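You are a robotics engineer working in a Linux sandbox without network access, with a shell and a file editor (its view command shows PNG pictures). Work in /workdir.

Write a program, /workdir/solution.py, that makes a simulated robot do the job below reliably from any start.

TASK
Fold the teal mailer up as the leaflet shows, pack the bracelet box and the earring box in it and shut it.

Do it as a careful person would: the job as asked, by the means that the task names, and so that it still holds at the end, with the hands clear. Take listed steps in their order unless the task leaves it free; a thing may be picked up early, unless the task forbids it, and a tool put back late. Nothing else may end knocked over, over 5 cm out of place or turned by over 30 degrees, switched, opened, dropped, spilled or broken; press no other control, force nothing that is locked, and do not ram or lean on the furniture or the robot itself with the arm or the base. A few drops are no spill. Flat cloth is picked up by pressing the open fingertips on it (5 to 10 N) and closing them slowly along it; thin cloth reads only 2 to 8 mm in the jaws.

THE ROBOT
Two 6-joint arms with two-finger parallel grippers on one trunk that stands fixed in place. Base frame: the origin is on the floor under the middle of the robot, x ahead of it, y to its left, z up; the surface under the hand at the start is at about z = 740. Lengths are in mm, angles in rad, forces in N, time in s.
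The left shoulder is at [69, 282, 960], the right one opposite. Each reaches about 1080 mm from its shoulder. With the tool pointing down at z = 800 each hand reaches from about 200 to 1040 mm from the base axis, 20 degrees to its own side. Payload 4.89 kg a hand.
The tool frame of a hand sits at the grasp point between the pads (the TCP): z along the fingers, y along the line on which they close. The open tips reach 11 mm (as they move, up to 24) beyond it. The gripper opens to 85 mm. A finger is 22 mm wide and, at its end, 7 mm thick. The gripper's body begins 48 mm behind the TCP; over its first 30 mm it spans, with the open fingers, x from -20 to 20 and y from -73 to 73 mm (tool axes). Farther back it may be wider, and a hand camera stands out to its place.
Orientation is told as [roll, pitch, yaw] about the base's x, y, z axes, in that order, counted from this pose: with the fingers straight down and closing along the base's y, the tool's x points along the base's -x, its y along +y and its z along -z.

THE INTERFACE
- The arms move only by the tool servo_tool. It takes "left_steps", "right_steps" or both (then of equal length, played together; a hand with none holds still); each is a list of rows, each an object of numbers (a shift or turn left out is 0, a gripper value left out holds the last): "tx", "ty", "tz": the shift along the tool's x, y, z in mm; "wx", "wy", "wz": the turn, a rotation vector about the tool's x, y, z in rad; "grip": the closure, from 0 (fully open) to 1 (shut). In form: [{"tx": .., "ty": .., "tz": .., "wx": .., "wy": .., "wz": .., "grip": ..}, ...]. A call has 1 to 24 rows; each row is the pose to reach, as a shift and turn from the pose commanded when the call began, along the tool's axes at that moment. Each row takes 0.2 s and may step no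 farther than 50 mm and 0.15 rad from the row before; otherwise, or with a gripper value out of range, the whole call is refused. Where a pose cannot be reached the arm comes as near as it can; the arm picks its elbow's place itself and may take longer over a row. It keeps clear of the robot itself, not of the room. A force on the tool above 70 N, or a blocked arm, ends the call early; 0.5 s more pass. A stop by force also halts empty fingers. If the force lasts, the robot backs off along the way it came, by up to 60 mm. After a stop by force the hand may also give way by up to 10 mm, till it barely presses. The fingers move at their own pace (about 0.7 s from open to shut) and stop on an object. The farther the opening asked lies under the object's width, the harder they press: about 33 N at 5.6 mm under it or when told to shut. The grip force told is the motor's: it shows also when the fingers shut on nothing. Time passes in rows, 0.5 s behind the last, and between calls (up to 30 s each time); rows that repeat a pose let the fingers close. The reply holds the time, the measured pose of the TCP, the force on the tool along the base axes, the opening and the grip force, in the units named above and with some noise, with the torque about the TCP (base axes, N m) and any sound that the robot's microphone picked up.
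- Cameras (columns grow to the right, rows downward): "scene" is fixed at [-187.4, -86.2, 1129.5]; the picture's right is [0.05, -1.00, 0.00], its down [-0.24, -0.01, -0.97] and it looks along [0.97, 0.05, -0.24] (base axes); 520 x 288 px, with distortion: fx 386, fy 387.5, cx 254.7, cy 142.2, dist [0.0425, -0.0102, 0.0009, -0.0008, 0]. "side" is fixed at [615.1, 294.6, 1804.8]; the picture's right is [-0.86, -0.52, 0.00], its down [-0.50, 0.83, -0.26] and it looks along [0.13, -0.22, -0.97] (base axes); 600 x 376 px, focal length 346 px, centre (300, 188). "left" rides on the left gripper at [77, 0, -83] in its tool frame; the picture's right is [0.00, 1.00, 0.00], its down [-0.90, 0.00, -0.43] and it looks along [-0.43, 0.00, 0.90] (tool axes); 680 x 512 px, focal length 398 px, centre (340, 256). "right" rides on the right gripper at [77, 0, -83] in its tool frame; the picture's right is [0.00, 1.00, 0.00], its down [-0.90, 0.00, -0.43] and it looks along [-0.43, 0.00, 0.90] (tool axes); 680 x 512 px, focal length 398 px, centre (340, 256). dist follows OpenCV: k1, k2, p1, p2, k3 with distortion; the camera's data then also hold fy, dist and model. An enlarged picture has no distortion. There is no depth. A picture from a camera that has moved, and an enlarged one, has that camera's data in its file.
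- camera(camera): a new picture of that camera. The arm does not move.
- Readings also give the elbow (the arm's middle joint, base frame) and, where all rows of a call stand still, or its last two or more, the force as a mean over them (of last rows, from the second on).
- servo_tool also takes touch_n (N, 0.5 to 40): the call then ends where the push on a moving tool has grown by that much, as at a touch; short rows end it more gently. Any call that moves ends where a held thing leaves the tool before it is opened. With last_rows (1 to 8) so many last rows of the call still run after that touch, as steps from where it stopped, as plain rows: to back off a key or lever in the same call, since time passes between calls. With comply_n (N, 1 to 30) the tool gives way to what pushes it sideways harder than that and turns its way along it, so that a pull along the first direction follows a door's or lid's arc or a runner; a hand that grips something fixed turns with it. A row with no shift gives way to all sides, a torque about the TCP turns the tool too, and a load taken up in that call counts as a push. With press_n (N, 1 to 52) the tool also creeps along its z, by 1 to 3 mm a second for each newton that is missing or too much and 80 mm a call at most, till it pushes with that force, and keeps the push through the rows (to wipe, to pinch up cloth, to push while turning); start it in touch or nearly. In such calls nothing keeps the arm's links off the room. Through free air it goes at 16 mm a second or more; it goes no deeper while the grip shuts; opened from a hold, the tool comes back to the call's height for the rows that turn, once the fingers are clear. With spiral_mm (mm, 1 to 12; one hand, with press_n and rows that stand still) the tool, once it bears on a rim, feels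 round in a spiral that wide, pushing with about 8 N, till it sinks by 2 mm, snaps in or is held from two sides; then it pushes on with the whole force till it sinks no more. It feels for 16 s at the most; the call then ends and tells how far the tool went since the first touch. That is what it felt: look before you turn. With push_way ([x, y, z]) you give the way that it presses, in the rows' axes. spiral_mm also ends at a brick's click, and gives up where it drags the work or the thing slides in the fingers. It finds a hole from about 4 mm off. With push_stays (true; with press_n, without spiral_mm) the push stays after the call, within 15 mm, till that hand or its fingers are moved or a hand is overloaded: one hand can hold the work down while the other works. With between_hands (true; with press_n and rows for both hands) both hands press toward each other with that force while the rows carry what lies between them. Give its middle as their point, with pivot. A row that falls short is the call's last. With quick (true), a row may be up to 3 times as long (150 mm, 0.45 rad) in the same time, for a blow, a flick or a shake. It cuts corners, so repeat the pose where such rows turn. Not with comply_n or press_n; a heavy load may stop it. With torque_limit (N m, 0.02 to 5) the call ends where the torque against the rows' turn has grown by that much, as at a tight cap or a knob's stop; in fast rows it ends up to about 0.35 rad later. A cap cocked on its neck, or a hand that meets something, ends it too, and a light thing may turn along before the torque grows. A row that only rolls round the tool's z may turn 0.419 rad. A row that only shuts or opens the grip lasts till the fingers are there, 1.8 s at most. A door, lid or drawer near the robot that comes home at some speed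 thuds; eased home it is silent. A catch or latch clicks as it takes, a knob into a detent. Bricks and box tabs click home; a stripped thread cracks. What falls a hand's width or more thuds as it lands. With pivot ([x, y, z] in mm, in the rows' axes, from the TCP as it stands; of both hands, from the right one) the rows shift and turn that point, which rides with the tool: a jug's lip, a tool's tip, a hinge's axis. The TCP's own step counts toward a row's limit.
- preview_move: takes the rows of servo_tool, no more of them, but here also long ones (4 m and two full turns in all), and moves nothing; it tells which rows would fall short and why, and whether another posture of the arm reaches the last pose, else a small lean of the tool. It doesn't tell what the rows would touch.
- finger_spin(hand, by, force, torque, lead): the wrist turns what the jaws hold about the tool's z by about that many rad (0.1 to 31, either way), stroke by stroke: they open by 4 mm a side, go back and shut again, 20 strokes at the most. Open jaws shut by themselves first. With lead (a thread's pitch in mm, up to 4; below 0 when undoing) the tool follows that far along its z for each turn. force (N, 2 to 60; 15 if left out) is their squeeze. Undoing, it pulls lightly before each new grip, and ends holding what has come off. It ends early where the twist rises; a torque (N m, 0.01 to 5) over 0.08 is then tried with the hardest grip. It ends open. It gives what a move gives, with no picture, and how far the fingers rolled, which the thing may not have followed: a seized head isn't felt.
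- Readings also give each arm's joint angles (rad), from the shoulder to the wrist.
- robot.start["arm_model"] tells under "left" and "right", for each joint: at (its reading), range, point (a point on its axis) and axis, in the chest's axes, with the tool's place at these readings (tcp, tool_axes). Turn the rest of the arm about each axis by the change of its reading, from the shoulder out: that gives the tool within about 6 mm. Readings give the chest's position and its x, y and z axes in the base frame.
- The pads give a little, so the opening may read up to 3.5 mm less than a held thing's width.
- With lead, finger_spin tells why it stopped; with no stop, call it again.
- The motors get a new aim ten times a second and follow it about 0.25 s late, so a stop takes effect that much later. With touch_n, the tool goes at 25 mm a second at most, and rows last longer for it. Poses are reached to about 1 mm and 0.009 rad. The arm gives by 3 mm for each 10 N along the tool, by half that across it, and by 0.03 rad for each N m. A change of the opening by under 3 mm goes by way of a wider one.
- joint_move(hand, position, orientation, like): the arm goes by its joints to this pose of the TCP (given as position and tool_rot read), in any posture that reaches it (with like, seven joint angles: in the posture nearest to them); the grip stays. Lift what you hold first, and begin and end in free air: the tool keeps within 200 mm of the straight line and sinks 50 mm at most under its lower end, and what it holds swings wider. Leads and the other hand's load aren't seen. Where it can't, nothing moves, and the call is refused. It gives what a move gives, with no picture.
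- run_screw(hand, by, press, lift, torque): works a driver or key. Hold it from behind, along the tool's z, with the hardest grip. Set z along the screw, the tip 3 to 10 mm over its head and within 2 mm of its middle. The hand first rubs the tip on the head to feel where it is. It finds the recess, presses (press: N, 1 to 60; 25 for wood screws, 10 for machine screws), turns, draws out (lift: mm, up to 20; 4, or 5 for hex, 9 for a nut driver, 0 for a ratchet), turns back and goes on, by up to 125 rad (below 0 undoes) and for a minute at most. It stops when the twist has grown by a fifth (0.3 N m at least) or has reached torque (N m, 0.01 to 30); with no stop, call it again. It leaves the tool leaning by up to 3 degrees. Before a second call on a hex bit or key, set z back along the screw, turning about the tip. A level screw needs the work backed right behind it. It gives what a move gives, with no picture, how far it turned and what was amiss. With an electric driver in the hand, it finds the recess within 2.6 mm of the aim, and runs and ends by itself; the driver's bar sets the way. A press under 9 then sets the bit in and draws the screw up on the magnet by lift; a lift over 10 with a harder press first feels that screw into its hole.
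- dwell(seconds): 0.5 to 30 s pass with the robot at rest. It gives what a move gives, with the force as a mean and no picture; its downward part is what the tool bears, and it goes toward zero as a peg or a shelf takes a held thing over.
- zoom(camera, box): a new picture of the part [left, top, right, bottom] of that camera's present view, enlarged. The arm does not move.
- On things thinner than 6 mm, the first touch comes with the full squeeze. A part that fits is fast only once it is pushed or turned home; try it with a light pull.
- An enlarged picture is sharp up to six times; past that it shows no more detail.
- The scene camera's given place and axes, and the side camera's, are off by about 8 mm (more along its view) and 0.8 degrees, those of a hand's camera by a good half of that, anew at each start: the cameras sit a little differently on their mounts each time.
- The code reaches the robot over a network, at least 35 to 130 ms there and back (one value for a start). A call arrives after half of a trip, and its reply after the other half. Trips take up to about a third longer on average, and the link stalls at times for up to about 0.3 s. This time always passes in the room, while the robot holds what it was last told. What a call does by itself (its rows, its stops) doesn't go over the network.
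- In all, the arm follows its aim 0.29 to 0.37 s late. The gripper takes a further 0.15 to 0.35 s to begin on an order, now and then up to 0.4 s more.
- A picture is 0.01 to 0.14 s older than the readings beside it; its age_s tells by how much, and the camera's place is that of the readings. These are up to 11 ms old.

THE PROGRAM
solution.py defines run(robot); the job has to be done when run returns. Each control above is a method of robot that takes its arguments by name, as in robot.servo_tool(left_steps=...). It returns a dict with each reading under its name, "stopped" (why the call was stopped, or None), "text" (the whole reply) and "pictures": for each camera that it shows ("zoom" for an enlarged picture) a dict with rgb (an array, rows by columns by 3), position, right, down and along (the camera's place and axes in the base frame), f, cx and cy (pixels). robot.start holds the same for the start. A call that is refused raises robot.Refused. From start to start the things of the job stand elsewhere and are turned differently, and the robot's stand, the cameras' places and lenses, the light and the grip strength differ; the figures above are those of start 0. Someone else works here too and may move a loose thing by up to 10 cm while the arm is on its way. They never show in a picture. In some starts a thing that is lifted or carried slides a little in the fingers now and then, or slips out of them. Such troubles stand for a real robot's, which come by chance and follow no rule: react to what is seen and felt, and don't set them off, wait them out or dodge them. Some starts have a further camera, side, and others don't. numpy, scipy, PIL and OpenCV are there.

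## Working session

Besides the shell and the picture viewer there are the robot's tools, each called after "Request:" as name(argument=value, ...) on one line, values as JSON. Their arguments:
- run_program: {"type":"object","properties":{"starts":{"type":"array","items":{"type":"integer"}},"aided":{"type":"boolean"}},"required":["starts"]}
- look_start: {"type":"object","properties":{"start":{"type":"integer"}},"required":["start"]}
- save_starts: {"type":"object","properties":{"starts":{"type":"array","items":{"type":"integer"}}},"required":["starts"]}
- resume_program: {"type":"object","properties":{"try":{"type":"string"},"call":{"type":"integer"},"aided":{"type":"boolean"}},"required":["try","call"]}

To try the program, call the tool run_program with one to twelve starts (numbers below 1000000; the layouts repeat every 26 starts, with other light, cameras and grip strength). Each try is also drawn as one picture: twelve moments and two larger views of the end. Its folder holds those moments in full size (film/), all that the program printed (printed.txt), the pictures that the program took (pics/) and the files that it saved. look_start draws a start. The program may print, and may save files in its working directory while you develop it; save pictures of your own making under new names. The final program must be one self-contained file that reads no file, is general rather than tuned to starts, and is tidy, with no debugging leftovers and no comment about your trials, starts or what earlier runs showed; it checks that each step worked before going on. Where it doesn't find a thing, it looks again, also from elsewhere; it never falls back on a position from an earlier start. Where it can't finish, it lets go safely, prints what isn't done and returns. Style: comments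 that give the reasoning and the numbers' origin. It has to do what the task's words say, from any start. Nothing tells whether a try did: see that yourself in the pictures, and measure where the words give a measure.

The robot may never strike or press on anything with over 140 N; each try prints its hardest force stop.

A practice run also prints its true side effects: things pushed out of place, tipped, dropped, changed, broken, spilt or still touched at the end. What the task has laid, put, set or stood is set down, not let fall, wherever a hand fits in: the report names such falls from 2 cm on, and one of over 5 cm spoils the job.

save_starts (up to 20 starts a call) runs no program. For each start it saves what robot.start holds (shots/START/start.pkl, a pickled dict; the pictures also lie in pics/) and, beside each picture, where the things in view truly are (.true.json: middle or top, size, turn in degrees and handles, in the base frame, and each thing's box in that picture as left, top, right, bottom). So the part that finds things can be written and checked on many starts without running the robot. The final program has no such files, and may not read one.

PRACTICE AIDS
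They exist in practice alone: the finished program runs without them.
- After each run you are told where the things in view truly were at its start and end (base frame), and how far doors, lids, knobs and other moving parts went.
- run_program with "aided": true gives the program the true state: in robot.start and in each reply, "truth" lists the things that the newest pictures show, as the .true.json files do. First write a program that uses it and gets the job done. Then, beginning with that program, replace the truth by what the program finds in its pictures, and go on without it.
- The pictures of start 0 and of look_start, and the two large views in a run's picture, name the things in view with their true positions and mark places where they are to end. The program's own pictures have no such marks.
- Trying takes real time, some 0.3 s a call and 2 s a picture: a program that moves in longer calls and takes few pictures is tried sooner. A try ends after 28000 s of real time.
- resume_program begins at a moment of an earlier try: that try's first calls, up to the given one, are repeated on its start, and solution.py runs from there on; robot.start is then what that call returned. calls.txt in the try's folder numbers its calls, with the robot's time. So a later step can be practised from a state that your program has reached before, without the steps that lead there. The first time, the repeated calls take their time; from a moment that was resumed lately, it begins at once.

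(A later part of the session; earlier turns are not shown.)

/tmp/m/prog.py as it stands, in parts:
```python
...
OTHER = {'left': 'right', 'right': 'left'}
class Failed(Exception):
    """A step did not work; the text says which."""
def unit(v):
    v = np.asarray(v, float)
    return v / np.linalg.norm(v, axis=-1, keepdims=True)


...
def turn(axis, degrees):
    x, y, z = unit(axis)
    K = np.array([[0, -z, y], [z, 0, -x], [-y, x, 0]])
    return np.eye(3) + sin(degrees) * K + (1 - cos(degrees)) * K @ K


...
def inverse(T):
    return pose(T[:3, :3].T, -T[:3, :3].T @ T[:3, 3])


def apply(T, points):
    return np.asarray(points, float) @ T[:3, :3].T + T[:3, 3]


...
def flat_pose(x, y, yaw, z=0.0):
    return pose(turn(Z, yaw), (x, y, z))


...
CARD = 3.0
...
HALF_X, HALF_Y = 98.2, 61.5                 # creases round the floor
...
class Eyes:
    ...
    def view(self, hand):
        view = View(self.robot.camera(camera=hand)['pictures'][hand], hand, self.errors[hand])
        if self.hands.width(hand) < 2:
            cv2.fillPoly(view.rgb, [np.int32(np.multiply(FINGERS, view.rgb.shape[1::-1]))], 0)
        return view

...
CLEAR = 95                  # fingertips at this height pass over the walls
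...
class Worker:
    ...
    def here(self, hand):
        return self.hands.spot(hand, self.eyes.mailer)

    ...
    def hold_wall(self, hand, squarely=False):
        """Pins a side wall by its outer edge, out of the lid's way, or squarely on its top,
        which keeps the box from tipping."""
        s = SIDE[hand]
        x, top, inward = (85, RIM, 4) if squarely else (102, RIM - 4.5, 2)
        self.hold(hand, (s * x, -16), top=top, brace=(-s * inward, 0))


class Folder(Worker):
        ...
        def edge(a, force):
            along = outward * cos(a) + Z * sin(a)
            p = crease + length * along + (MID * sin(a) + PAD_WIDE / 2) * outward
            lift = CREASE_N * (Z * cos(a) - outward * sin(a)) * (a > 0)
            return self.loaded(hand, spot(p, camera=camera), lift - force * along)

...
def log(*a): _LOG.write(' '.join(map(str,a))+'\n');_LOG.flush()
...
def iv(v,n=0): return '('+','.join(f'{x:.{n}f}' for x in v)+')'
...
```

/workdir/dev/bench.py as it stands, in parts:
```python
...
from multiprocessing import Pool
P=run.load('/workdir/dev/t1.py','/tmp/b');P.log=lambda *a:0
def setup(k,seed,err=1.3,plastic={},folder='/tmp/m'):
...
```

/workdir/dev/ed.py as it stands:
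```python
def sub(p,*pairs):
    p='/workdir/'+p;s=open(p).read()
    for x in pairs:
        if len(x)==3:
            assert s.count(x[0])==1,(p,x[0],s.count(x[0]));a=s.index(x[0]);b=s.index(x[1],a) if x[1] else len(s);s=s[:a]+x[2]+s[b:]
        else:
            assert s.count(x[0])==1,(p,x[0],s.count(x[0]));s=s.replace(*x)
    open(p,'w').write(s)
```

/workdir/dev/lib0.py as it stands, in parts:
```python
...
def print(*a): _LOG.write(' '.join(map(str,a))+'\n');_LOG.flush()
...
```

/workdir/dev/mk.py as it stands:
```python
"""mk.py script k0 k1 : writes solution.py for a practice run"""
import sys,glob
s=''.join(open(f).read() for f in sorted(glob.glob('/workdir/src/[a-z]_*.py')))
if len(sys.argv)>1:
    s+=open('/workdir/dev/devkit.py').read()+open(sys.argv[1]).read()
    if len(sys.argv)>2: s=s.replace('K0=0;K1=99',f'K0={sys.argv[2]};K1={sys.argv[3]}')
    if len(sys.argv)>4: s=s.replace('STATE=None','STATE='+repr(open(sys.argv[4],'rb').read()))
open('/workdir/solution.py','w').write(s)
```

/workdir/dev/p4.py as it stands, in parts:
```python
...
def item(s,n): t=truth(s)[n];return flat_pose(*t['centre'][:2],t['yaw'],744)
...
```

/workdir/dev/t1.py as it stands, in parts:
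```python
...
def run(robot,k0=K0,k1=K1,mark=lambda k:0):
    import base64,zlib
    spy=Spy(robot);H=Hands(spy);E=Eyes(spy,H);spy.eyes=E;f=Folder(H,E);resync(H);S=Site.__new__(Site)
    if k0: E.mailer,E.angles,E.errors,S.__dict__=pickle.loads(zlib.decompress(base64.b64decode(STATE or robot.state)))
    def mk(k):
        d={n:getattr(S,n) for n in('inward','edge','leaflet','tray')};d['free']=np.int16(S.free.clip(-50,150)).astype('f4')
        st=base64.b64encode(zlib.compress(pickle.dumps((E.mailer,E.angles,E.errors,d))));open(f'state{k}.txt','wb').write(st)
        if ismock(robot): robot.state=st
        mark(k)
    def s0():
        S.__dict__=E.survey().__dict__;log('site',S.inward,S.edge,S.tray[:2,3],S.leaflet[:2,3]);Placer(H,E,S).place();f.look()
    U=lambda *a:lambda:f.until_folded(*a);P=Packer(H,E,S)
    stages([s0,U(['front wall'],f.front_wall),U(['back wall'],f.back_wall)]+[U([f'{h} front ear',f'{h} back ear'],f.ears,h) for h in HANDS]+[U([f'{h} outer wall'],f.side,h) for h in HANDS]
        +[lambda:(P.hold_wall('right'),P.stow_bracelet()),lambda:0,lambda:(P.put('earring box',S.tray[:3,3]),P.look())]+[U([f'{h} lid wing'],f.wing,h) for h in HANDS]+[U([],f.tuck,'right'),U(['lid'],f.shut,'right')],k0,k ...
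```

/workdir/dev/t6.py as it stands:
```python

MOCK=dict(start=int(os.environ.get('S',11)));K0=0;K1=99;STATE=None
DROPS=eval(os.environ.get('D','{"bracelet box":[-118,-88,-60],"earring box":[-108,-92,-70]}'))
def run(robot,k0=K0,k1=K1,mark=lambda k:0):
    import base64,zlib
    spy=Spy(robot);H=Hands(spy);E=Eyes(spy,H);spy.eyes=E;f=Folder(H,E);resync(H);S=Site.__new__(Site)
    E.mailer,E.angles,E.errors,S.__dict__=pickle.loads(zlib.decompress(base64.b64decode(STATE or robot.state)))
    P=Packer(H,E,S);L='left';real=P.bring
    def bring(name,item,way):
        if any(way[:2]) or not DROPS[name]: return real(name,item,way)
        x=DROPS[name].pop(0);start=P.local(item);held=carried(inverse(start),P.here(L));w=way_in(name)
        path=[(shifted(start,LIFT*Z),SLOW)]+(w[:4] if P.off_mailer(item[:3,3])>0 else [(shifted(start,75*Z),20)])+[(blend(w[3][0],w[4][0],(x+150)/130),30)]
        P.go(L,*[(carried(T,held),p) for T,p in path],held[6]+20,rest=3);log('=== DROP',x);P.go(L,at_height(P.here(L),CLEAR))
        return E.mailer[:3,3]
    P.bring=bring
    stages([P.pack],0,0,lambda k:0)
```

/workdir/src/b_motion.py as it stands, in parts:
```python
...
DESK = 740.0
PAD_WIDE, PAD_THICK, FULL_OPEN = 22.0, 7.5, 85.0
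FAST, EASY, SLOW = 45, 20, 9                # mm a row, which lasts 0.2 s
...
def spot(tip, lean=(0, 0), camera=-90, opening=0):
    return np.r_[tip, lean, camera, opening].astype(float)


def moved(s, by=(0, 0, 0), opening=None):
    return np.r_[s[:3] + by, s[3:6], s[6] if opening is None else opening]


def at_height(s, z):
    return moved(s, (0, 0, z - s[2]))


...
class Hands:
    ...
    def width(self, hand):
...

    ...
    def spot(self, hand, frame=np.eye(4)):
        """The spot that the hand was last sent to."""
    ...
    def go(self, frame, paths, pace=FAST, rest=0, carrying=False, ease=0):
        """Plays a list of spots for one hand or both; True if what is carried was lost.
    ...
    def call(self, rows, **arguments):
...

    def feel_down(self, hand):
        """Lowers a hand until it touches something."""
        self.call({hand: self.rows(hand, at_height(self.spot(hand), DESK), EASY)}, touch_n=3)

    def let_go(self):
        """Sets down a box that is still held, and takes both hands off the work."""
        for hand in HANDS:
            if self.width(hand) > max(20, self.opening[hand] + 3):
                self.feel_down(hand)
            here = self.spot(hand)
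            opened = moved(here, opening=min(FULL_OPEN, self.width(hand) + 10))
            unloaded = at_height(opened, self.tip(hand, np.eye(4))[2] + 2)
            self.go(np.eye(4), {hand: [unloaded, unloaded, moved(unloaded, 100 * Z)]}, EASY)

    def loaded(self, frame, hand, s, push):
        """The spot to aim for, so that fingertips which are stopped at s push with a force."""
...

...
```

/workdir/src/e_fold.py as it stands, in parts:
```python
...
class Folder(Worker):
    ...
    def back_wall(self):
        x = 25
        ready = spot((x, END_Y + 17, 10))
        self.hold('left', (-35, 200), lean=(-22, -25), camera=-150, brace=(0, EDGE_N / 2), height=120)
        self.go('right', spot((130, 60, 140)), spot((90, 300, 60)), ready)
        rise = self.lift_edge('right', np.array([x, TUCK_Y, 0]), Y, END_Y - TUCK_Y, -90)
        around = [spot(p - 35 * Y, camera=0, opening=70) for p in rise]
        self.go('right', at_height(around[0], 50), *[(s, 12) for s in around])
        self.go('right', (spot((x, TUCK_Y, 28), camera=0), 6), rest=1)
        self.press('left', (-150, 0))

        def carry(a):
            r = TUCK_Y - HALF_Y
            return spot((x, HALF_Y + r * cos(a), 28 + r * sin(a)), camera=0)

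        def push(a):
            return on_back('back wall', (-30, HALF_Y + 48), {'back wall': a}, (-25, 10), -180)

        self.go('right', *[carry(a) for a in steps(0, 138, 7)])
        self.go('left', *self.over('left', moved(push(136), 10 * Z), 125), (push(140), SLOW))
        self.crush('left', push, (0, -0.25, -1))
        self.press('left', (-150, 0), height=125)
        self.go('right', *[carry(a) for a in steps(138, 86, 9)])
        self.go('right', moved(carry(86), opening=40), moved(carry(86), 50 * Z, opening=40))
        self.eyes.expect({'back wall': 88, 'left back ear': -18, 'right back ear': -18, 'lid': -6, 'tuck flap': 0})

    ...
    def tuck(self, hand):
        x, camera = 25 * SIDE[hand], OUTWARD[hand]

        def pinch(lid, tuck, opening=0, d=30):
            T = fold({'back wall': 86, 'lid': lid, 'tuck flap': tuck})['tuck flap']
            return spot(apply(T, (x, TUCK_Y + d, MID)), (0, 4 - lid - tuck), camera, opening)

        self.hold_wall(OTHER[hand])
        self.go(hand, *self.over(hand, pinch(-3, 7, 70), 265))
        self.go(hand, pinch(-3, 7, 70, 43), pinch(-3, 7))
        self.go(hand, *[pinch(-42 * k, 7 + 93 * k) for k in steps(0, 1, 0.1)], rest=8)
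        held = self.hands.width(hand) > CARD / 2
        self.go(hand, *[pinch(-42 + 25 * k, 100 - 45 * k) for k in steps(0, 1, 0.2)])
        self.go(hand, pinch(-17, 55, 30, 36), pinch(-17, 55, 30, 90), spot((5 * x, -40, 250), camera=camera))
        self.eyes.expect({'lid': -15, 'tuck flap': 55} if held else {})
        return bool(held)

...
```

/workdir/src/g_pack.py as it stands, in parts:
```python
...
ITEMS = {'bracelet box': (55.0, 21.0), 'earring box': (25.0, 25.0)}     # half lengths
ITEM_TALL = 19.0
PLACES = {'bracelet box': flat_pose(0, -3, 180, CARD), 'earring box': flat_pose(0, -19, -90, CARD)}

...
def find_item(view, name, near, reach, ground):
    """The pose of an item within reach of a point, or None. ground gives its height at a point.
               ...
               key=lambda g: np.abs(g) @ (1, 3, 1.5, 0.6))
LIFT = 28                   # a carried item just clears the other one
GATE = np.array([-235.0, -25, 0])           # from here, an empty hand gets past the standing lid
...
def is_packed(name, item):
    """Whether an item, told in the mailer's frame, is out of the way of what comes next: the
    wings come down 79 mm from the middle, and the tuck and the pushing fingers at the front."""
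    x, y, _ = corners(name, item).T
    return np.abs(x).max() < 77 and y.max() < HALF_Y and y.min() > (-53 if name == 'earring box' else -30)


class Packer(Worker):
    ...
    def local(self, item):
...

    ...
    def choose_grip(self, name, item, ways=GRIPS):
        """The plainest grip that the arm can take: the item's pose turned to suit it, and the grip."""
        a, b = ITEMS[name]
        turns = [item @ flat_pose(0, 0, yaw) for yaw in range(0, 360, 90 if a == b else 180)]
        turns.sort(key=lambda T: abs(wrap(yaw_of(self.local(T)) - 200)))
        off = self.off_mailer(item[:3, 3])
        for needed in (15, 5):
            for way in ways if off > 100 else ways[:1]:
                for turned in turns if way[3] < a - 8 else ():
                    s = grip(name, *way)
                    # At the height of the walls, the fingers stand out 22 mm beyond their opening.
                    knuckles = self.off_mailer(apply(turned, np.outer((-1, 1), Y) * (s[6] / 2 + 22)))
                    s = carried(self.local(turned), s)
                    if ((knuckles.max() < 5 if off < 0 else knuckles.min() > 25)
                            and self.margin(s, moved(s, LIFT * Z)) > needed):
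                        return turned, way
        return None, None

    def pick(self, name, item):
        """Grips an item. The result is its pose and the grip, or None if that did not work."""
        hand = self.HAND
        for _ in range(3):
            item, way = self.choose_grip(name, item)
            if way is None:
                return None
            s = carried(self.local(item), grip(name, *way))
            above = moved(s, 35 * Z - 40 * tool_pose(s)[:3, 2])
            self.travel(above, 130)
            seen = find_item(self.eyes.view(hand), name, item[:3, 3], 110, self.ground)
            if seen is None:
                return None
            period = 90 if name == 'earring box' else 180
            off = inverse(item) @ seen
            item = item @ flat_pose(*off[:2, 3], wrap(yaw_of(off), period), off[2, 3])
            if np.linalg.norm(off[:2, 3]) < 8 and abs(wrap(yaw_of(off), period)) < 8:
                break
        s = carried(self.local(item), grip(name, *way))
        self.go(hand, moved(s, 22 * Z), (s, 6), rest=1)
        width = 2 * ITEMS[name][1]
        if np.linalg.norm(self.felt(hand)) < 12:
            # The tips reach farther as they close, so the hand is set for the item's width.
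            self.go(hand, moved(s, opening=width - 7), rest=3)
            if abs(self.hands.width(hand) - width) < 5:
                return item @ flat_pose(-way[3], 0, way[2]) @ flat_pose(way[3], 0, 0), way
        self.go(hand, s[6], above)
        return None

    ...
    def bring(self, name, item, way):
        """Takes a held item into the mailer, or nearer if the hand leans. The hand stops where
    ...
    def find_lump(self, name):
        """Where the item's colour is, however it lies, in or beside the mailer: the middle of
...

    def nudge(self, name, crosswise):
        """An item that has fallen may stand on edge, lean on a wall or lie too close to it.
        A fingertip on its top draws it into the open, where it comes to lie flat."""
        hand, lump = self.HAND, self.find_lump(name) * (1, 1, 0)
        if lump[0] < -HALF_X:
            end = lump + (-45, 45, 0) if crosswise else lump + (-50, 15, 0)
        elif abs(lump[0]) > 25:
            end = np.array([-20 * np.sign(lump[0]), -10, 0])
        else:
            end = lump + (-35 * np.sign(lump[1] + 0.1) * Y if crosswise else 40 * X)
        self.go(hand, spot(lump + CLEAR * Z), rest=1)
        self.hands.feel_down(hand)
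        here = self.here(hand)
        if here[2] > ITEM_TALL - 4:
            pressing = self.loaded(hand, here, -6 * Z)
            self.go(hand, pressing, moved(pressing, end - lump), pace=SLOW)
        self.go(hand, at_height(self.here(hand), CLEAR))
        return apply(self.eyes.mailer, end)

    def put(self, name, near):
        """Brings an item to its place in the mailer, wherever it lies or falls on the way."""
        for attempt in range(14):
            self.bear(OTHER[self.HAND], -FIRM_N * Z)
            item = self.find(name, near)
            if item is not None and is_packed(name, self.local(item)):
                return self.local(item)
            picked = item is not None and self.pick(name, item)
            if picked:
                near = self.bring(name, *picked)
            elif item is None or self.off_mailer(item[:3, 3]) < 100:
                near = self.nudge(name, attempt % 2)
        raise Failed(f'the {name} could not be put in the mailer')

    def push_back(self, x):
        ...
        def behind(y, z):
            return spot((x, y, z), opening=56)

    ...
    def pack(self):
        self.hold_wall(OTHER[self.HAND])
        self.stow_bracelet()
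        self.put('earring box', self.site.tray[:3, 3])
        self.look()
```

```bash
cd /workdir/dev; python - <<'E'
from ed import sub
sub('src/g_pack.py',
("    def nudge(self","    def put(self",'''    def lay_flat(self, lump):
        """An item that leans on a side wall is gripped along that wall and pressed down in the
        open, where it swivels flat between the pads."""
        hand = self.HAND
        self.go(hand, spot((*lump[:2], CLEAR + 20), camera=180, opening=FULL_OPEN), rest=1)
        self.hands.feel_down(hand, max(lump[2], ITEM_TALL))
        self.go(hand, ITEM_TALL - 7)
        if self.hands.width(hand) > ITEM_TALL - 4:
            held = moved(self.here(hand), 6 * Z)
            way = [(-185, lump[1]), (-205, 70)] if lump[0] < -HALF_X else [(0, -5)]
            self.go(hand, held, *[np.r_[point, held[2:]] for point in way], pace=SLOW, carrying=True)
            self.hands.feel_down(hand, CARD + 2, 15)
        self.go(hand, min(self.hands.width(hand) + 12, FULL_OPEN))

    def drag(self, lump, crosswise):
        """A fingertip on an item's top draws it into the open, and tips it over if it is on edge."""
        hand, (x, y, _) = self.HAND, lump
        if x < -HALF_X:
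            way = (-15, 50, 0) if crosswise else (-50, 15, 0)
        else:
            way = -np.copysign(35, y + 20) * Y if crosswise else -(x + np.copysign(30, x)) * X
        self.go(hand, spot((x, y, CLEAR + 20)), rest=1)
        if self.hands.feel_down(hand, ITEM_TALL - 5):
            pressing = self.loaded(hand, self.here(hand), -6 * Z)
            self.go(hand, pressing, moved(pressing, way), pace=SLOW)

'''),
("        for attempt in range(14):","        nudges = 0\n        for _ in range(14):"),
("                near = self.nudge(name, attempt % 2)\n","""                # How it has fallen is hard to see, so the remedies take turns.
                lump, nudges = self.find_lump(name), nudges + 1
                if nudges % 3 == 1:
                    self.lay_flat(lump)
                else:
                    self.drag(lump, nudges % 3 == 0)
                self.go(self.HAND, (at_height(self.here(self.HAND), CLEAR + 20), EASY))
                near = apply(self.eyes.mailer, self.here(self.HAND)[:3])
"""))
sub('src/b_motion.py',
("    def feel_down(self","    def let_go",'''    def feel_down(self, hand, lowest=0, force=3):
        """Lowers a hand toward a height over the desk; True if it touched something before."""
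        rows = self.rows(hand, at_height(self.spot(hand), DESK + lowest), EASY)
        return bool(self.call({hand: rows}, touch_n=force))

'''))
sub('dev/t6.py',("    P.bring=bring\n","    P.bring=bring;fl=P.find_lump\n    def find_lump(n):\n        r=fl(n);t=spy.true[n];log('   LUMP',iv(r),'true',iv(apply(inverse(E.mailer),t['centre'])),t['tilt']);return r\n    P.find_lump=find_lump\n"))
E
cat > F.sh <<'E'
#!/bin/bash
grep -E "DROP|LUMP|EXC|real,|Error|(lay_flat|drag|bring|push_back|feel_down).*\| +[a-z]|\{" | sed -E 's/^\[[0-9]+\] //; s/ [0-9.]+s(\/[0-9]+)? / /; s/ r[0-9]+N//; s/stopped in.*asked.*/T/' | cut -c1-140
E
chmod +x F.sh; cd ..; S=11 python dev/run.py dev/t6.py 7 9 | dev/F.sh | head -60
```

```text
bring L(-305.6,221.6,14.4)w45.7 | brac(866,69,750,-56,1) 
bring L(-117.4,-8.9,85.0)w55.0 | brac(616,-82,790,-88,53) 
=== DROP -118
   LUMP (-125,0,40) true (-124,-6,50) 53
feel_down L(-123.9,-1.2,39.9)w85.0F(-0,-2,1) | lid=-2 Lw=-5 left_coup>Lw
lay_flat L(-124.1,-0.6,28.8)w42.6F(-1,-0,2) | brac(622,-78,789,-87,49) lid=0 Lw=-0 left_coup>Lw left_link>bracelet
lay_flat L(-204.0,69.2,34.8)w42.3 | brac(690,3,794,-88,47) left_link>bracelet
feel_down L(-203.0,69.0,27.2)w42.0F(0,-4,12) | brac(690,2,786,-88,46) left_link>bracelet
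lay_flat L(-203.7,69.4,22.9)w54.0 | brac(692,-4,750,-87,0) left_link>bracelet
bring L(-221.8,95.9,5.8)w41.9 | brac(716,21,750,-87,0) 
bring L(-86.4,-11.8,84.4)w55.0 | brac(616,-217,752,92,180) 
=== DROP -88
   LUMP (0,-15,25) true (9,-11,12) 180
drag L(-2.4,-16.6,21.7)F(3,0,7) | teal(626,-180,741,-89,0) brac(615,-190,752,91,180) 
   LUMP (0,-15,25) true (6,-10,12) 180
drag L(4.3,-19.4,21.7)F(0,4,7) | teal(596,-181,741,-89,0) brac(583,-191,752,91,180) 
   LUMP (5,-15,25) true (10,-14,12) 180
feel_down L(5.2,-12.8,24.8)w85.0F(-0,0,2) | left_fol>F
lay_flat L(5.5,-12.8,15.1)w41.9F(0,-0,5) | left_coup>F left_fol>F
lay_flat L(0.2,-3.1,18.4)w41.9 | brac(592,-186,756,91,180) 
feel_down L(0.2,-2.9,14.9)w41.9F(-3,-2,12) | brac(592,-186,752,91,180) 
push_back L(6.0,-4.8,8.9)w56.0 | brac(624,-186,752,91,180) F=88 left_link>F
push_back L(5.0,-3.3,8.9)w56.0 | teal(602,-182,741,-89,0) brac(630,-187,752,91,180) left_link>F
push_back L(5.8,-0.5,9.0)w56.0 | teal(603,-182,741,-89,0) brac(635,-187,752,91,180) left_link>F
bring L(-248.9,270.8,10.5)w49.9 | earr(876,60,752,-152,0) 
bring L(-249.6,270.1,94.8)w59.0 | earr(876,60,750,-152,0) 
bring L(-107.4,-11.3,85.4)w63.0 | earr(613,-34,750,68,180) 
=== DROP -108
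   LUMP (-145,10,20) true (-149,14,10) 180
feel_down L(-143.8,8.4,114.1)w85.0F(-0,0,2) | left_coup>Lw left_fol>Lw
lay_flat L(-143.9,8.1,99.7)w12.0 | left_coup>Lw left_fol>Lw
   LUMP (-145,10,20) true (-149,14,10) 180
drag L(-194.0,24.2,18.9)F(2,-1,6) | earr(626,10,750,72,180) 
bring L(-90.5,-11.8,85.2)w63.0 | earr(589,-88,816,165,170) 
=== DROP -92
   LUMP (-95,-5,60) true (-97,-11,76) 170
feel_down L(-92.1,-7.1,86.4) | earr(589,-86,816,164,177) 
drag L(-90.4,-24.6,85.9)F(1,2,6) | teal(594,-180,742,-85,0) brac(626,-181,752,95,180) earr(558,-85,816,167,180) 
   LUMP (-125,-5,35) true (-123,-8,25) 90
feel_down L(-123.6,-5.5,34.7)w85.0 | left_coup>Lw
lay_flat L(-123.5,-5.4,25.4)w51.0 | earr(577,-60,765,-170,90) left_coup>Lw
lay_flat L(-204.0,69.1,31.7)w50.8 | earr(644,27,771,-171,90) 
feel_down L(-203.9,69.3,24.9)w50.8F(-2,-3,13) | earr(644,27,765,-171,90) 
   LUMP (-200,65,20) true (-203,71,25) 90
feel_down L(-198.2,63.1,50.0)F(-0,-1,2) | left_coup>Lw
drag L(-246.9,77.0,50.5)F(2,-4,12) | earr(659,66,766,-162,82) left_coup>Lw
   LUMP (-235,80,25) true (-238,91,25) 90
drag L(-248.0,126.9,49.8)F(1,-3,7) | earr(706,82,765,-162,90) 
EXC Failed('the earring box was not found where a hand can grip it') ['pack:1669', 'put:1640', 'find_lump:1793', 'find_lump:1599']
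138s real, sim 259..727s, peak 50N
```

```bash
cd /workdir; grep -A9 "DROP -88" /tmp/m/log.txt | cut -c1-130; cd dev; python - <<'E'
from ed import sub
sub('src/g_pack.py',
("flat_pose(0, -3, 180, CARD), 'earring box': flat_pose(0, -19, -90, CARD)}","flat_pose(-5, -3, 180, CARD), 'earring box': flat_pose(-14, -19, -90, CARD)}"),
("        self.go(hand, spot((x, y, CLEAR + 20)), rest=1)\n","""        # The fingertip leads with its edge; lying flat, it would hold the item upright.
        self.go(hand, spot((x, y, CLEAR + 20), 10 * unit(way)[:2], -90 if x < -HALF_X else 180), rest=1)
"""),
("return spot((x, y, z), opening=56)","return spot((min(x, -10), y, z), opening=56)"),
("        self.hold_wall(OTHER[self.HAND])\n","        self.hold_wall(OTHER[self.HAND], squarely=True)\n"),
("(-205, 70)]","(-215, 50)]"))
sub('dev/t1.py',("P.hold_wall('right')","P.hold_wall('right',True)"))
E
cd ..; D='{"bracelet box":[-70,-45],"earring box":[-115,-92,-85,-66]}' S=11 python dev/run.py dev/t6.py 7 9 | dev/F.sh | head -60
```

```text
=== DROP -88
[210] bring 363.7s L(-86.2,-11.9,93.8)w55.0 | 
[211] bear 364.7s R(109.0,-15.1,59.2)F(2,0,44) | 
[212] travel 366.3s L(-67.1,-42.3,168.8)w85.0 | 
   look 0.95 moved 0.3 err(2.1,-0.8,0.2) 
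   item brac err(0.3,-0.8,-0.2)
[214] travel 368.0s L(13.1,-12.0,82.6)w62.0 | 
   item brac err(0.3,-0.8,1.3)
[216] pick 370.1s L(14.8,-11.1,16.2)w62.0F(-3,-2,16) | F=85 left_coup>F left_fol>F
[217] pick 371.3s L(13.1,-12.0,82.6)w62.0 | left_coup>F left_fol>F
bring L(-305.6,221.7,14.4)w45.7 | brac(866,69,750,-56,1) 
bring L(-70.3,-10.0,85.1)w55.0 | brac(615,-136,792,-88,53) 
=== DROP -70
   LUMP (-55,-5,40) true (-55,-10,46) 41
feel_down L(-54.0,-4.8,40.6)w85.0 | left_coup>lid
lay_flat L(-54.0,-4.5,29.4)w41.9 | brac(620,-152,786,-88,40) left_coup>lid
lay_flat L(1.2,-4.5,35.0)w41.9 | brac(622,-208,791,-88,40) 
feel_down L(1.0,-4.3,28.6)w41.9F(-4,-2,12) | brac(622,-207,785,-88,40) 
lay_flat L(1.5,-4.3,23.9)w53.9 | brac(623,-194,752,-89,0) 
push_back L(-9.2,1.4,9.1)w56.0 | brac(660,-192,752,-88,0) F=89 left_link>F
bring L(-267.6,251.4,10.5)w49.9 | earr(876,60,752,-152,0) 
bring L(-268.4,250.9,94.8)w59.0 | earr(876,60,750,-152,0) 
bring L(-114.6,-11.3,85.3)w63.0 | earr(630,-56,750,82,180) 
=== DROP -115
   LUMP (-145,5,20) true (-149,8,10) 180
feel_down L(-144.0,3.8,113.6)w85.0F(0,0,2) | left_coup>Lw
lay_flat L(-144.1,3.5,99.1)w12.0 | left_coup>Lw
   LUMP (-145,5,20) true (-149,8,10) 180
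drag L(-193.2,19.3,20.4)F(3,-1,6) | earr(644,-10,750,86,180) 
bring L(-91.6,-10.6,85.5)w63.0 | earr(614,-108,816,167,170) 
=== DROP -92
   LUMP (-95,0,60) true (-97,-9,76) 170
feel_down L(-94.5,-0.8,87.3)F(0,-0,2) | earr(613,-106,817,167,180) 
drag L(-94.4,-34.2,86.9)F(0,3,7) | earr(586,-106,816,169,180) 
bring L(-83.7,-11.0,85.5)w63.0 | earr(598,-165,752,78,180) 
=== DROP -85
   LUMP (-40,-25,25) true (-42,-26,12) 180
lay_flat L(-37.3,-35.7,18.8)w53.1F(-2,-10,7) | teal(631,-204,741,-91,0) brac(664,-194,752,-91,0) earr(597,-160,752,89,180) F=91 
lay_flat L(-28.8,-35.5,19.2)w54.3F(-34,-18,2) | teal(650,-224,741,-95,0) brac(682,-220,752,-97,0) earr(618,-184,753,85,179) 
lay_flat L(-15.3,-31.2,16.6)w66.4 | earr(620,-184,752,84,180) left_link>F
126s real, sim 259..517s, peak 69N
```

```bash
cd /workdir/dev; python - <<'E'
from ed import sub
sub('src/g_pack.py',
("        width = 2 * ITEMS[name][1]\n","        self.go(hand, s[6], above)",'''        # The tips reach farther as they close, so the hand is set for the item's width.
        width = 2 * ITEMS[name][1]
        self.go(hand, moved(s, opening=width - SQUEEZE), rest=3)
        if abs(self.hands.width(hand) - width) < 5:
            return item @ flat_pose(-way[3], 0, way[2]) @ flat_pose(way[3], 0, 0), way
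'''),
("LIFT = 28 ","SQUEEZE = 7                 # 5.6 mm under a thing's width gives the full grip force\nLIFT = 28 "),
("knuckles.max() < 5 ","knuckles.max() < 12 "),
("(-53 if name","(-55 if name"),
("        hand = self.HAND\n        self.go(hand, spot((*lump[:2], CLEAR + 20), camera=180, opening=FULL_OPEN), rest=1)\n        self.hands.feel_down(hand, max(lump[2], ITEM_TALL))\n        self.go(hand, ITEM_TALL - 7)",
"""        hand, (x, y, z) = self.HAND, lump
        y, way = (y, [(-185, y), (-215, 50)]) if x < -HALF_X else (-5, [(-10, -5)])
        self.go(hand, spot((x, y, CLEAR + 20), camera=180, opening=FULL_OPEN), rest=1)
        self.hands.feel_down(hand, max(z, ITEM_TALL))
        self.go(hand, ITEM_TALL - SQUEEZE)"""),
("            way = [(-185, lump[1]), (-215, 50)] if lump[0] < -HALF_X else [(0, -5)]\n",""),
("    def drag(self","        # The fingertip leads",'''    def drag(self, lump, way):
        """A fingertip on an item's top draws it along, and tips it over if it stands on edge."""
        hand, (x, y, _) = self.HAND, lump
'''),
("    def put(self",'''    def free(self, name, item, attempt):
        """Brings a fallen item into the open, and tells where it now is. How it lies is hard
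        to see unless it lies flat, so the remedies take turns."""
        flat = item is not None and attempt < 2
        lump = self.local(item)[:3, 3] if flat else self.find_lump(name)
        way = (-50, 15, 0) if lump[0] < -HALF_X else 30 * unit((PLACES[name][:3, 3] + 0.1 - lump) * (1, 1, 0))
        if flat or attempt % 3:
            self.drag(lump, turn(Z, -60 * (attempt % 3 == 2)) @ way)
        else:
            self.lay_flat(lump)
        self.go(self.HAND, (at_height(self.here(self.HAND), CLEAR + 20), EASY))
        return apply(self.eyes.mailer, self.here(self.HAND)[:3])

    def put(self'''),
("        nudges = 0\n","        remedies = 0\n"),
("                # How it has fallen","        raise Failed(f'the {name} could not be put","                near = self.free(name, item, remedies)\n                remedies += 1\n"),
("                near = self.bring(name, *picked)\n","                near, remedies = self.bring(name, *picked), 0\n"))
E
cd ..; D='{"bracelet box":[-88,-135],"earring box":[-104,-78]}' S=11 python dev/run.py dev/t6.py 7 9 | dev/F.sh | head -40;  S=11 python dev/run.py dev/t1.py 5 5 | grep -A20 "bear.*36)\|bear.*35)" | grep "roll_over\|EXC\|real" | cut -c1-140; grep -n "stage [56]" -B2 runs/029_start38/log.txt | cut -c1-60; ls runs/029_start38/state*
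```

```text
bring L(-305.6,221.7,14.4)w45.7 | brac(866,69,750,-56,1) 
bring L(-88.2,-9.9,84.9)w55.0 | brac(613,-129,797,-88,65) 
=== DROP -88
   LUMP (-85,0,35) true (-76,-10,57) 65
lay_flat L(-83.5,-5.5,66.3)w41.9F(0,-3,22) | brac(619,-130,797,-88,63) 
lay_flat L(-10.6,-5.3,65.7)w41.9F(-4,0,7) | brac(621,-203,796,-88,63) 
lay_flat L(-9.2,-6.0,56.3)w53.9 | brac(621,-176,752,-88,0) 
bring L(-134.5,-10.4,84.6)w55.0 | brac(612,-69,785,-88,43) 
=== DROP -135
   LUMP (-130,-5,40) true (-136,-9,44) 43
feel_down L(-128.8,-5.7,38.7)w85.0 | left_coup>Lw
lay_flat L(-128.9,-5.6,27.4)w41.9 | brac(617,-68,784,-88,42) left_coup>Lw left_link>bracelet
lay_flat L(-214.1,49.2,34.1)w41.9 | brac(670,19,791,-88,42) left_link>bracelet
feel_down L(-213.3,49.4,26.4)w41.9F(1,-3,12) | brac(670,18,783,-88,41) left_link>bracelet
lay_flat L(-213.9,49.4,22.2)w53.9 | brac(671,15,750,-88,0) left_link>bracelet
bring L(-2.9,-4.1,18.8)w41.9 | brac(622,-200,765,-88,0) 
bring L(-2.7,-4.0,7.5)w41.9 | brac(622,-200,754,-88,0) 
bring L(-4.0,-4.8,95.1)w51.0 | brac(622,-200,752,-88,0) 
push_back L(-7.4,1.0,9.0)w56.0 | brac(659,-199,752,-88,0) left_link>F
bring L(-256.3,256.3,11.9)w49.8 | earr(876,60,751,-152,0) 
bring L(-256.8,255.8,94.9)w59.0 | earr(876,60,750,-152,0) 
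bring L(-102.3,-11.8,85.2)w63.0 | earr(635,-55,750,69,180) 
=== DROP -104
drag L(-196.0,27.9,20.4)F(2,-1,6) | earr(652,-9,750,75,180) 
bring L(-77.5,-10.8,85.8)w63.0 | earr(602,-138,768,174,90) 
=== DROP -78
   LUMP (-65,-20,45) true (-68,-22,28) 90
lay_flat L(-63.9,-0.9,51.6)w14.4F(-2,6,23) | earr(606,-139,768,179,90) 
lay_flat L(-63.8,0.4,51.7)w25.7F(-1,9,22) | earr(603,-139,768,179,90) 
   LUMP (-65,-25,45) true (-67,-24,28) 90
drag L(-33.3,-23.5,53.0)F(1,-2,5) | earr(600,-154,770,-179,59) 
138s real, sim 259..542s, peak 50N
[116] roll_over 212.9s L(-91.9,0.8,15.9)w32.5F(6,1,-0) | LBe=89 Lo=89 Lt=94 Li=69 
[117] roll_over 214.3s L(-95.0,0.8,16.2)w9.3F(-2,-1,3) | Lt=77 Li=104 
[118] roll_over 215.5s L(-95.2,0.8,15.8)w9.3F(-1,-0,11) | 
[119] roll_over 216.7s L(-95.0,0.8,15.3)w9.3F(1,0,19) | Lt=80 Li=100  heard: a click
[120] roll_over 217.9s L(-95.0,0.7,12.1)w9.3F(1,1,22) | 
[121] roll_over 219.1s L(-95.1,0.0,4.4)w9.2F(2,2,21) | 
[122] roll_over 220.9s L(-96.0,-0.9,94.3)w24.0 | 
13s real, sim 175..224s, peak 49N
101-[109] look 226.3s/481 L(-125.7,-66.0,179.5) R(125.3,-63.
102-   look 0.99 moved 0.6 err(-0.0,-0.2,0.1) lid=-15/-11
103:--- stage 5
runs/029_start38/state1.txt
runs/029_start38/state2.txt
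runs/029_start38/state3.txt
runs/029_start38/state4.txt
runs/029_start38/state5.txt
```

```bash
cd /workdir; python - <<'E'
import re,glob,numpy as np
for f in sorted(glob.glob('runs/02[2-9]*/log.txt')):
    last={}
    for l in open(f):
        for n,v in re.findall(r'(teal|brac|earr)\(([-\d,]+)\)',l):
            v=np.array(list(map(float,v.split(','))));fn=l.split()[1]
            if n in last and np.linalg.norm(v[:2]-last[n][:2])>9 and fn not in('stand','carry','push_back'): print(f[5:-8],l.split()[0],fn,n,last[n],v)
            last[n]=v
E
for d in runs/029_*; do tail -3 $d/log.txt | grep -q EXC || (echo -n "${d#runs/029_} "; tail -4 $d/log.txt | sed -E 's/^\[[0-9]+\] //; s/ [0-9.]+s\/[0-9]+//; s/L\([^)]*\) R\([^)]*\)//' | tr '\n' ';' | cut -c1-260; echo); done | grep .
```

```text
023_start2 [86] ears teal [417. 246. 742. -96.   0.] [428. 252. 741. -90.   0.]
029_start14 [171] pick brac [754. 143. 749. -81.   0.] [707. 164. 749. -81.   0.]
029_start26 [175] pick earr [869. 242. 764.  22.  29.] [861. 261. 753.  23.   0.]
029_start27 [155] pick brac [788. 121. 749. -54.   0.] [731. 138. 749. -43.   0.]
029_start30 [198] tuck teal [440. 240. 741. -96.   0.] [ 430.  233.  748. -101.    4.]
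029_start30 [198] tuck brac [472. 234. 753.  84.   0.] [460. 225. 759.  78.   4.]
029_start30 [198] tuck earr [419. 239. 753.  83.   0.] [407. 235. 759.  76.   4.]
029_start31 [171] travel brac [852.  98. 750.  44.   0.] [779. 114. 749.  44.   0.]
start14 shut l42N R(3.1,-43.4,68.2)w62.5F(-0,3,5) | ;shut l42N R(2.9,-44.8,125.8)w62.1 | ;look  | teal(562,-73,741,-92,0) brac(596,-77,752,-93,0) earr(545,-75,752,178,0) ;   look 0.93 moved 3.2 err(-1.1,-0.1,-0.2) lid=90/96 tuck=90/84 Lt=83/93 Li=98/86 Rt=84/93 Ri=98/
start26 shut l42N R(2.1,-43.9,68.9)w62.7F(-1,2,4) | ;shut l42N R(2.4,-45.2,125.9)w62.0 | ;look  | earr(568,-40,752,-8,0) ;   look 0.83 moved 3.7 err(-2.2,-1.0,-0.1) lid=86/92 Lt=82/93 Li=98/86 Rt=82/92 Ri=98/88 Lw=92/99 Rw=92/98;
start27 shut l47N R(2.9,-44.3,69.4)w62.8F(1,-1,2) | ;shut l45N R(3.0,-42.2,127.8)w62.8 | ;look  | earr(582,-107,752,178,0) ;   look 0.87 moved 3.8 err(-0.7,-0.2,0.7) lid=90/94 tuck=90/85 Lt=83/93 Li=98/86 Rt=81/92 Ri=98/87 Lw=92/98 Rw=92/98;
start29 shut l42N R(4.5,-43.5,68.5)w62.6F(1,2,4) | ;shut l42N R(5.0,-42.9,124.5)w62.5 | ;look  | Lt=93 ;   look 0.97 moved 2.9 err(0.0,-0.2,-0.4) lid=90/96 tuck=90/84 Lt=83/93 Li=98/86 Rt=83/89 Ri=98/90 Lw=92/100 Rw=92/98;
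start30 shut l42N R(4.1,-41.7,69.0)w61.9F(0,1,3) | ;shut l44N R(4.4,-41.7,127.4)w61.7 | ;look  | ;   look 0.93 moved 3.5 err(-0.4,-0.4,-0.6) lid=86/92 Lt=81/94 Li=98/86 Lw=92/98 Rw=92/98;
start31 shut l44N R(4.3,-45.5,68.7)w63.2F(1,3,6) | ;shut l46N R(4.7,-46.6,126.1)w62.5 | ;look  | ;   look 0.80 moved 0.9 err(-0.4,-0.6,-0.2) lid=85/91 Lt=82/93 Li=98/86 Rt=83/92 Ri=98/87 Lw=92/98 Rw=92/98;
start32 shut l45N R(3.6,-42.4,68.8)w63.3F(1,3,6) | ;shut l44N R(2.8,-41.9,127.7)w62.5 | ;look  | ;   look 0.80 moved 3.0 err(-1.4,0.0,0.1) lid=88/94 tuck=90/85 Lt=83/93 Li=98/86 Rt=82/92 Ri=98/87 Lw=92/98 Rw=92/98;
start34 shut l44N R(3.9,-43.4,68.6)w63.1F(-0,2,5) | ;shut l44N R(3.6,-44.6,126.3)w62.2 | ;look  | brac(620,-103,752,-93,0) ;   look 0.83 moved 3.3 err(-0.9,-0.8,-0.4) lid=89/95 tuck=90/84 Lt=83/93 Li=98/86 Rt=84/92 Ri=98/87 Lw=92/98 Rw=92/98;
```

```bash
cd /workdir; f() { sed -E 's/ [0-9.]+s\/[0-9]+//' | cut -c1-170; }; grep -A12 "^\[170\]" runs/029_start26/log.txt | f; grep -A9 "stage 12" runs/029_start30/log.txt | f;  grep -A9 "stage 12" runs/029_start29/log.txt | f
```

```text
[170] travel L(-353.7,191.1,172.0)w85.1 r41N | 
   item earr err(0.0,0.0,-1.5)
[172] travel L(-290.2,255.0,80.7)w70.2 r42N | 
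   item earr err(0.0,0.0,-1.5)
[174] pick L(-291.9,254.2,11.6)w73.7F(1,1,5) r43N | earr(869,242,764,22,29) 
[175] pick L(-291.0,253.7,8.4)w42.9 r42N | earr(861,261,753,23,0) 
[176] pick L(-289.7,255.0,78.7)w70.2 r41N | earr(860,263,753,23,0) 
[177] travel L(-293.3,215.1,171.3)w85.4 r44N | 
   item earr err(-1.0,0.0,1.0)
[179] travel L(-348.0,206.7,79.1)w69.9 r42N | 
   item earr err(-1.0,1.0,1.0)
[181] pick L(-349.0,207.7,9.1)w69.9 r43N | 
[182] pick L(-349.0,207.1,10.3)w49.1 r42N | 
--- stage 12
[191] hold L(-100.5,-16.5,63.5)F(-1,-1,26) | 
[192] bear L(-100.0,-16.5,63.2)F(-0,0,44) | 
   look 0.96 moved 3.5 err(-1.3,1.4,0.8) LBe=84/90 Lt=82/94 Li=98/86
[194] tuck l45N R(23.4,83.6,213.7)w70.2 | 
[195] tuck l44N R(22.9,83.3,214.4)w3.2 | tuck=7 
[196] tuck l45N R(24.1,126.4,168.0)w3.2F(-1,-5,0) | tuck=98 lid=-40 
[197] tuck l44N R(24.4,93.4,201.7)w2.8F(-3,0,0) | tuck=56 lid=-17 
[198] tuck l42N R(119.5,-17.6,250.3) | teal(430,233,748,-101,4) brac(460,225,759,78,4) earr(407,235,759,76,4) lid=-14 tuck=43 
[199] look L(-128.4,-68.2,180.3) R(120.8,-41.6,180.9) | teal(430,232,741,-101,0) brac(460,224,752,78,0) earr(407,234,752,76,0) 
--- stage 12
[194] hold L(-100.3,-15.7,63.7)F(-1,-1,31) | 
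[195] bear L(-99.8,-15.6,63.7)F(-0,1,42) | 
   look 0.97 moved 2.8 err(-0.3,1.0,0.2) Lt=82/93 Li=98/86 Rt=83/89 Ri=98/90
[197] tuck l43N R(25.5,80.8,213.3)w69.8 | 
[198] tuck l42N R(25.5,80.6,212.9)w3.2 | tuck=6 
[199] tuck l42N R(25.1,126.3,167.9)w2.3F(2,-1,3) | tuck=98 lid=-39 
[200] tuck l43N R(25.4,91.4,201.5)w2.3 | tuck=54 lid=-15 
[201] tuck l42N R(123.9,-29.6,250.1) | teal(466,188,742,-98,0) brac(496,182,753,83,0) earr(446,189,753,-9,0) tuck=45 
[202] look L(-126.7,-67.1,179.7) R(123.7,-55.1,180.5) | 
```

```bash
cd /workdir/dev; python - <<'E'
from ed import sub
sub('src/e_fold.py',
("self.go('right', moved(carry(86), opening=40), moved(","self.go('right', 40, moved("),
("pinch(-3, 7, 70, 43), pinch(-3, 7))","pinch(-3, 7, 70, 43), pinch(-3, 7), rest=3)"),
("self.go(hand, pinch(-17, 55, 30, 36), pinch(-17, 55, 30, 90), spot((5 * x, -40, 250), camera=camera))","self.go(hand, 30, pinch(-17, 55, 30, 90), spot((5 * x, -40, 250), camera=camera, opening=30))"))
sub('src/g_pack.py',("        self.go(hand, moved(s, 22 * Z), (s, 6), rest=1)\n","""        self.go(hand, moved(s, 22 * Z), rest=1)
        find_item(self.eyes.view(hand), name, item[:3, 3], 30, self.ground)
        self.go(hand, (s, 6), rest=1)
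"""))
E
cd ..; S=11 python dev/run.py dev/t1.py 2 2 | tail -4 | cut -c1-150; python dev/mk.py dev/t1.py
```

```text
[74] look 121.0s L(-125.5,-67.8,179.9) R(124.0,-67.2,179.8) | 
   look 0.87 moved 2.6 err(-0.1,-0.0,0.0) LBe=-8/-0 RBe=-7/-0

22s real, sim 69..121s, peak 49N
```

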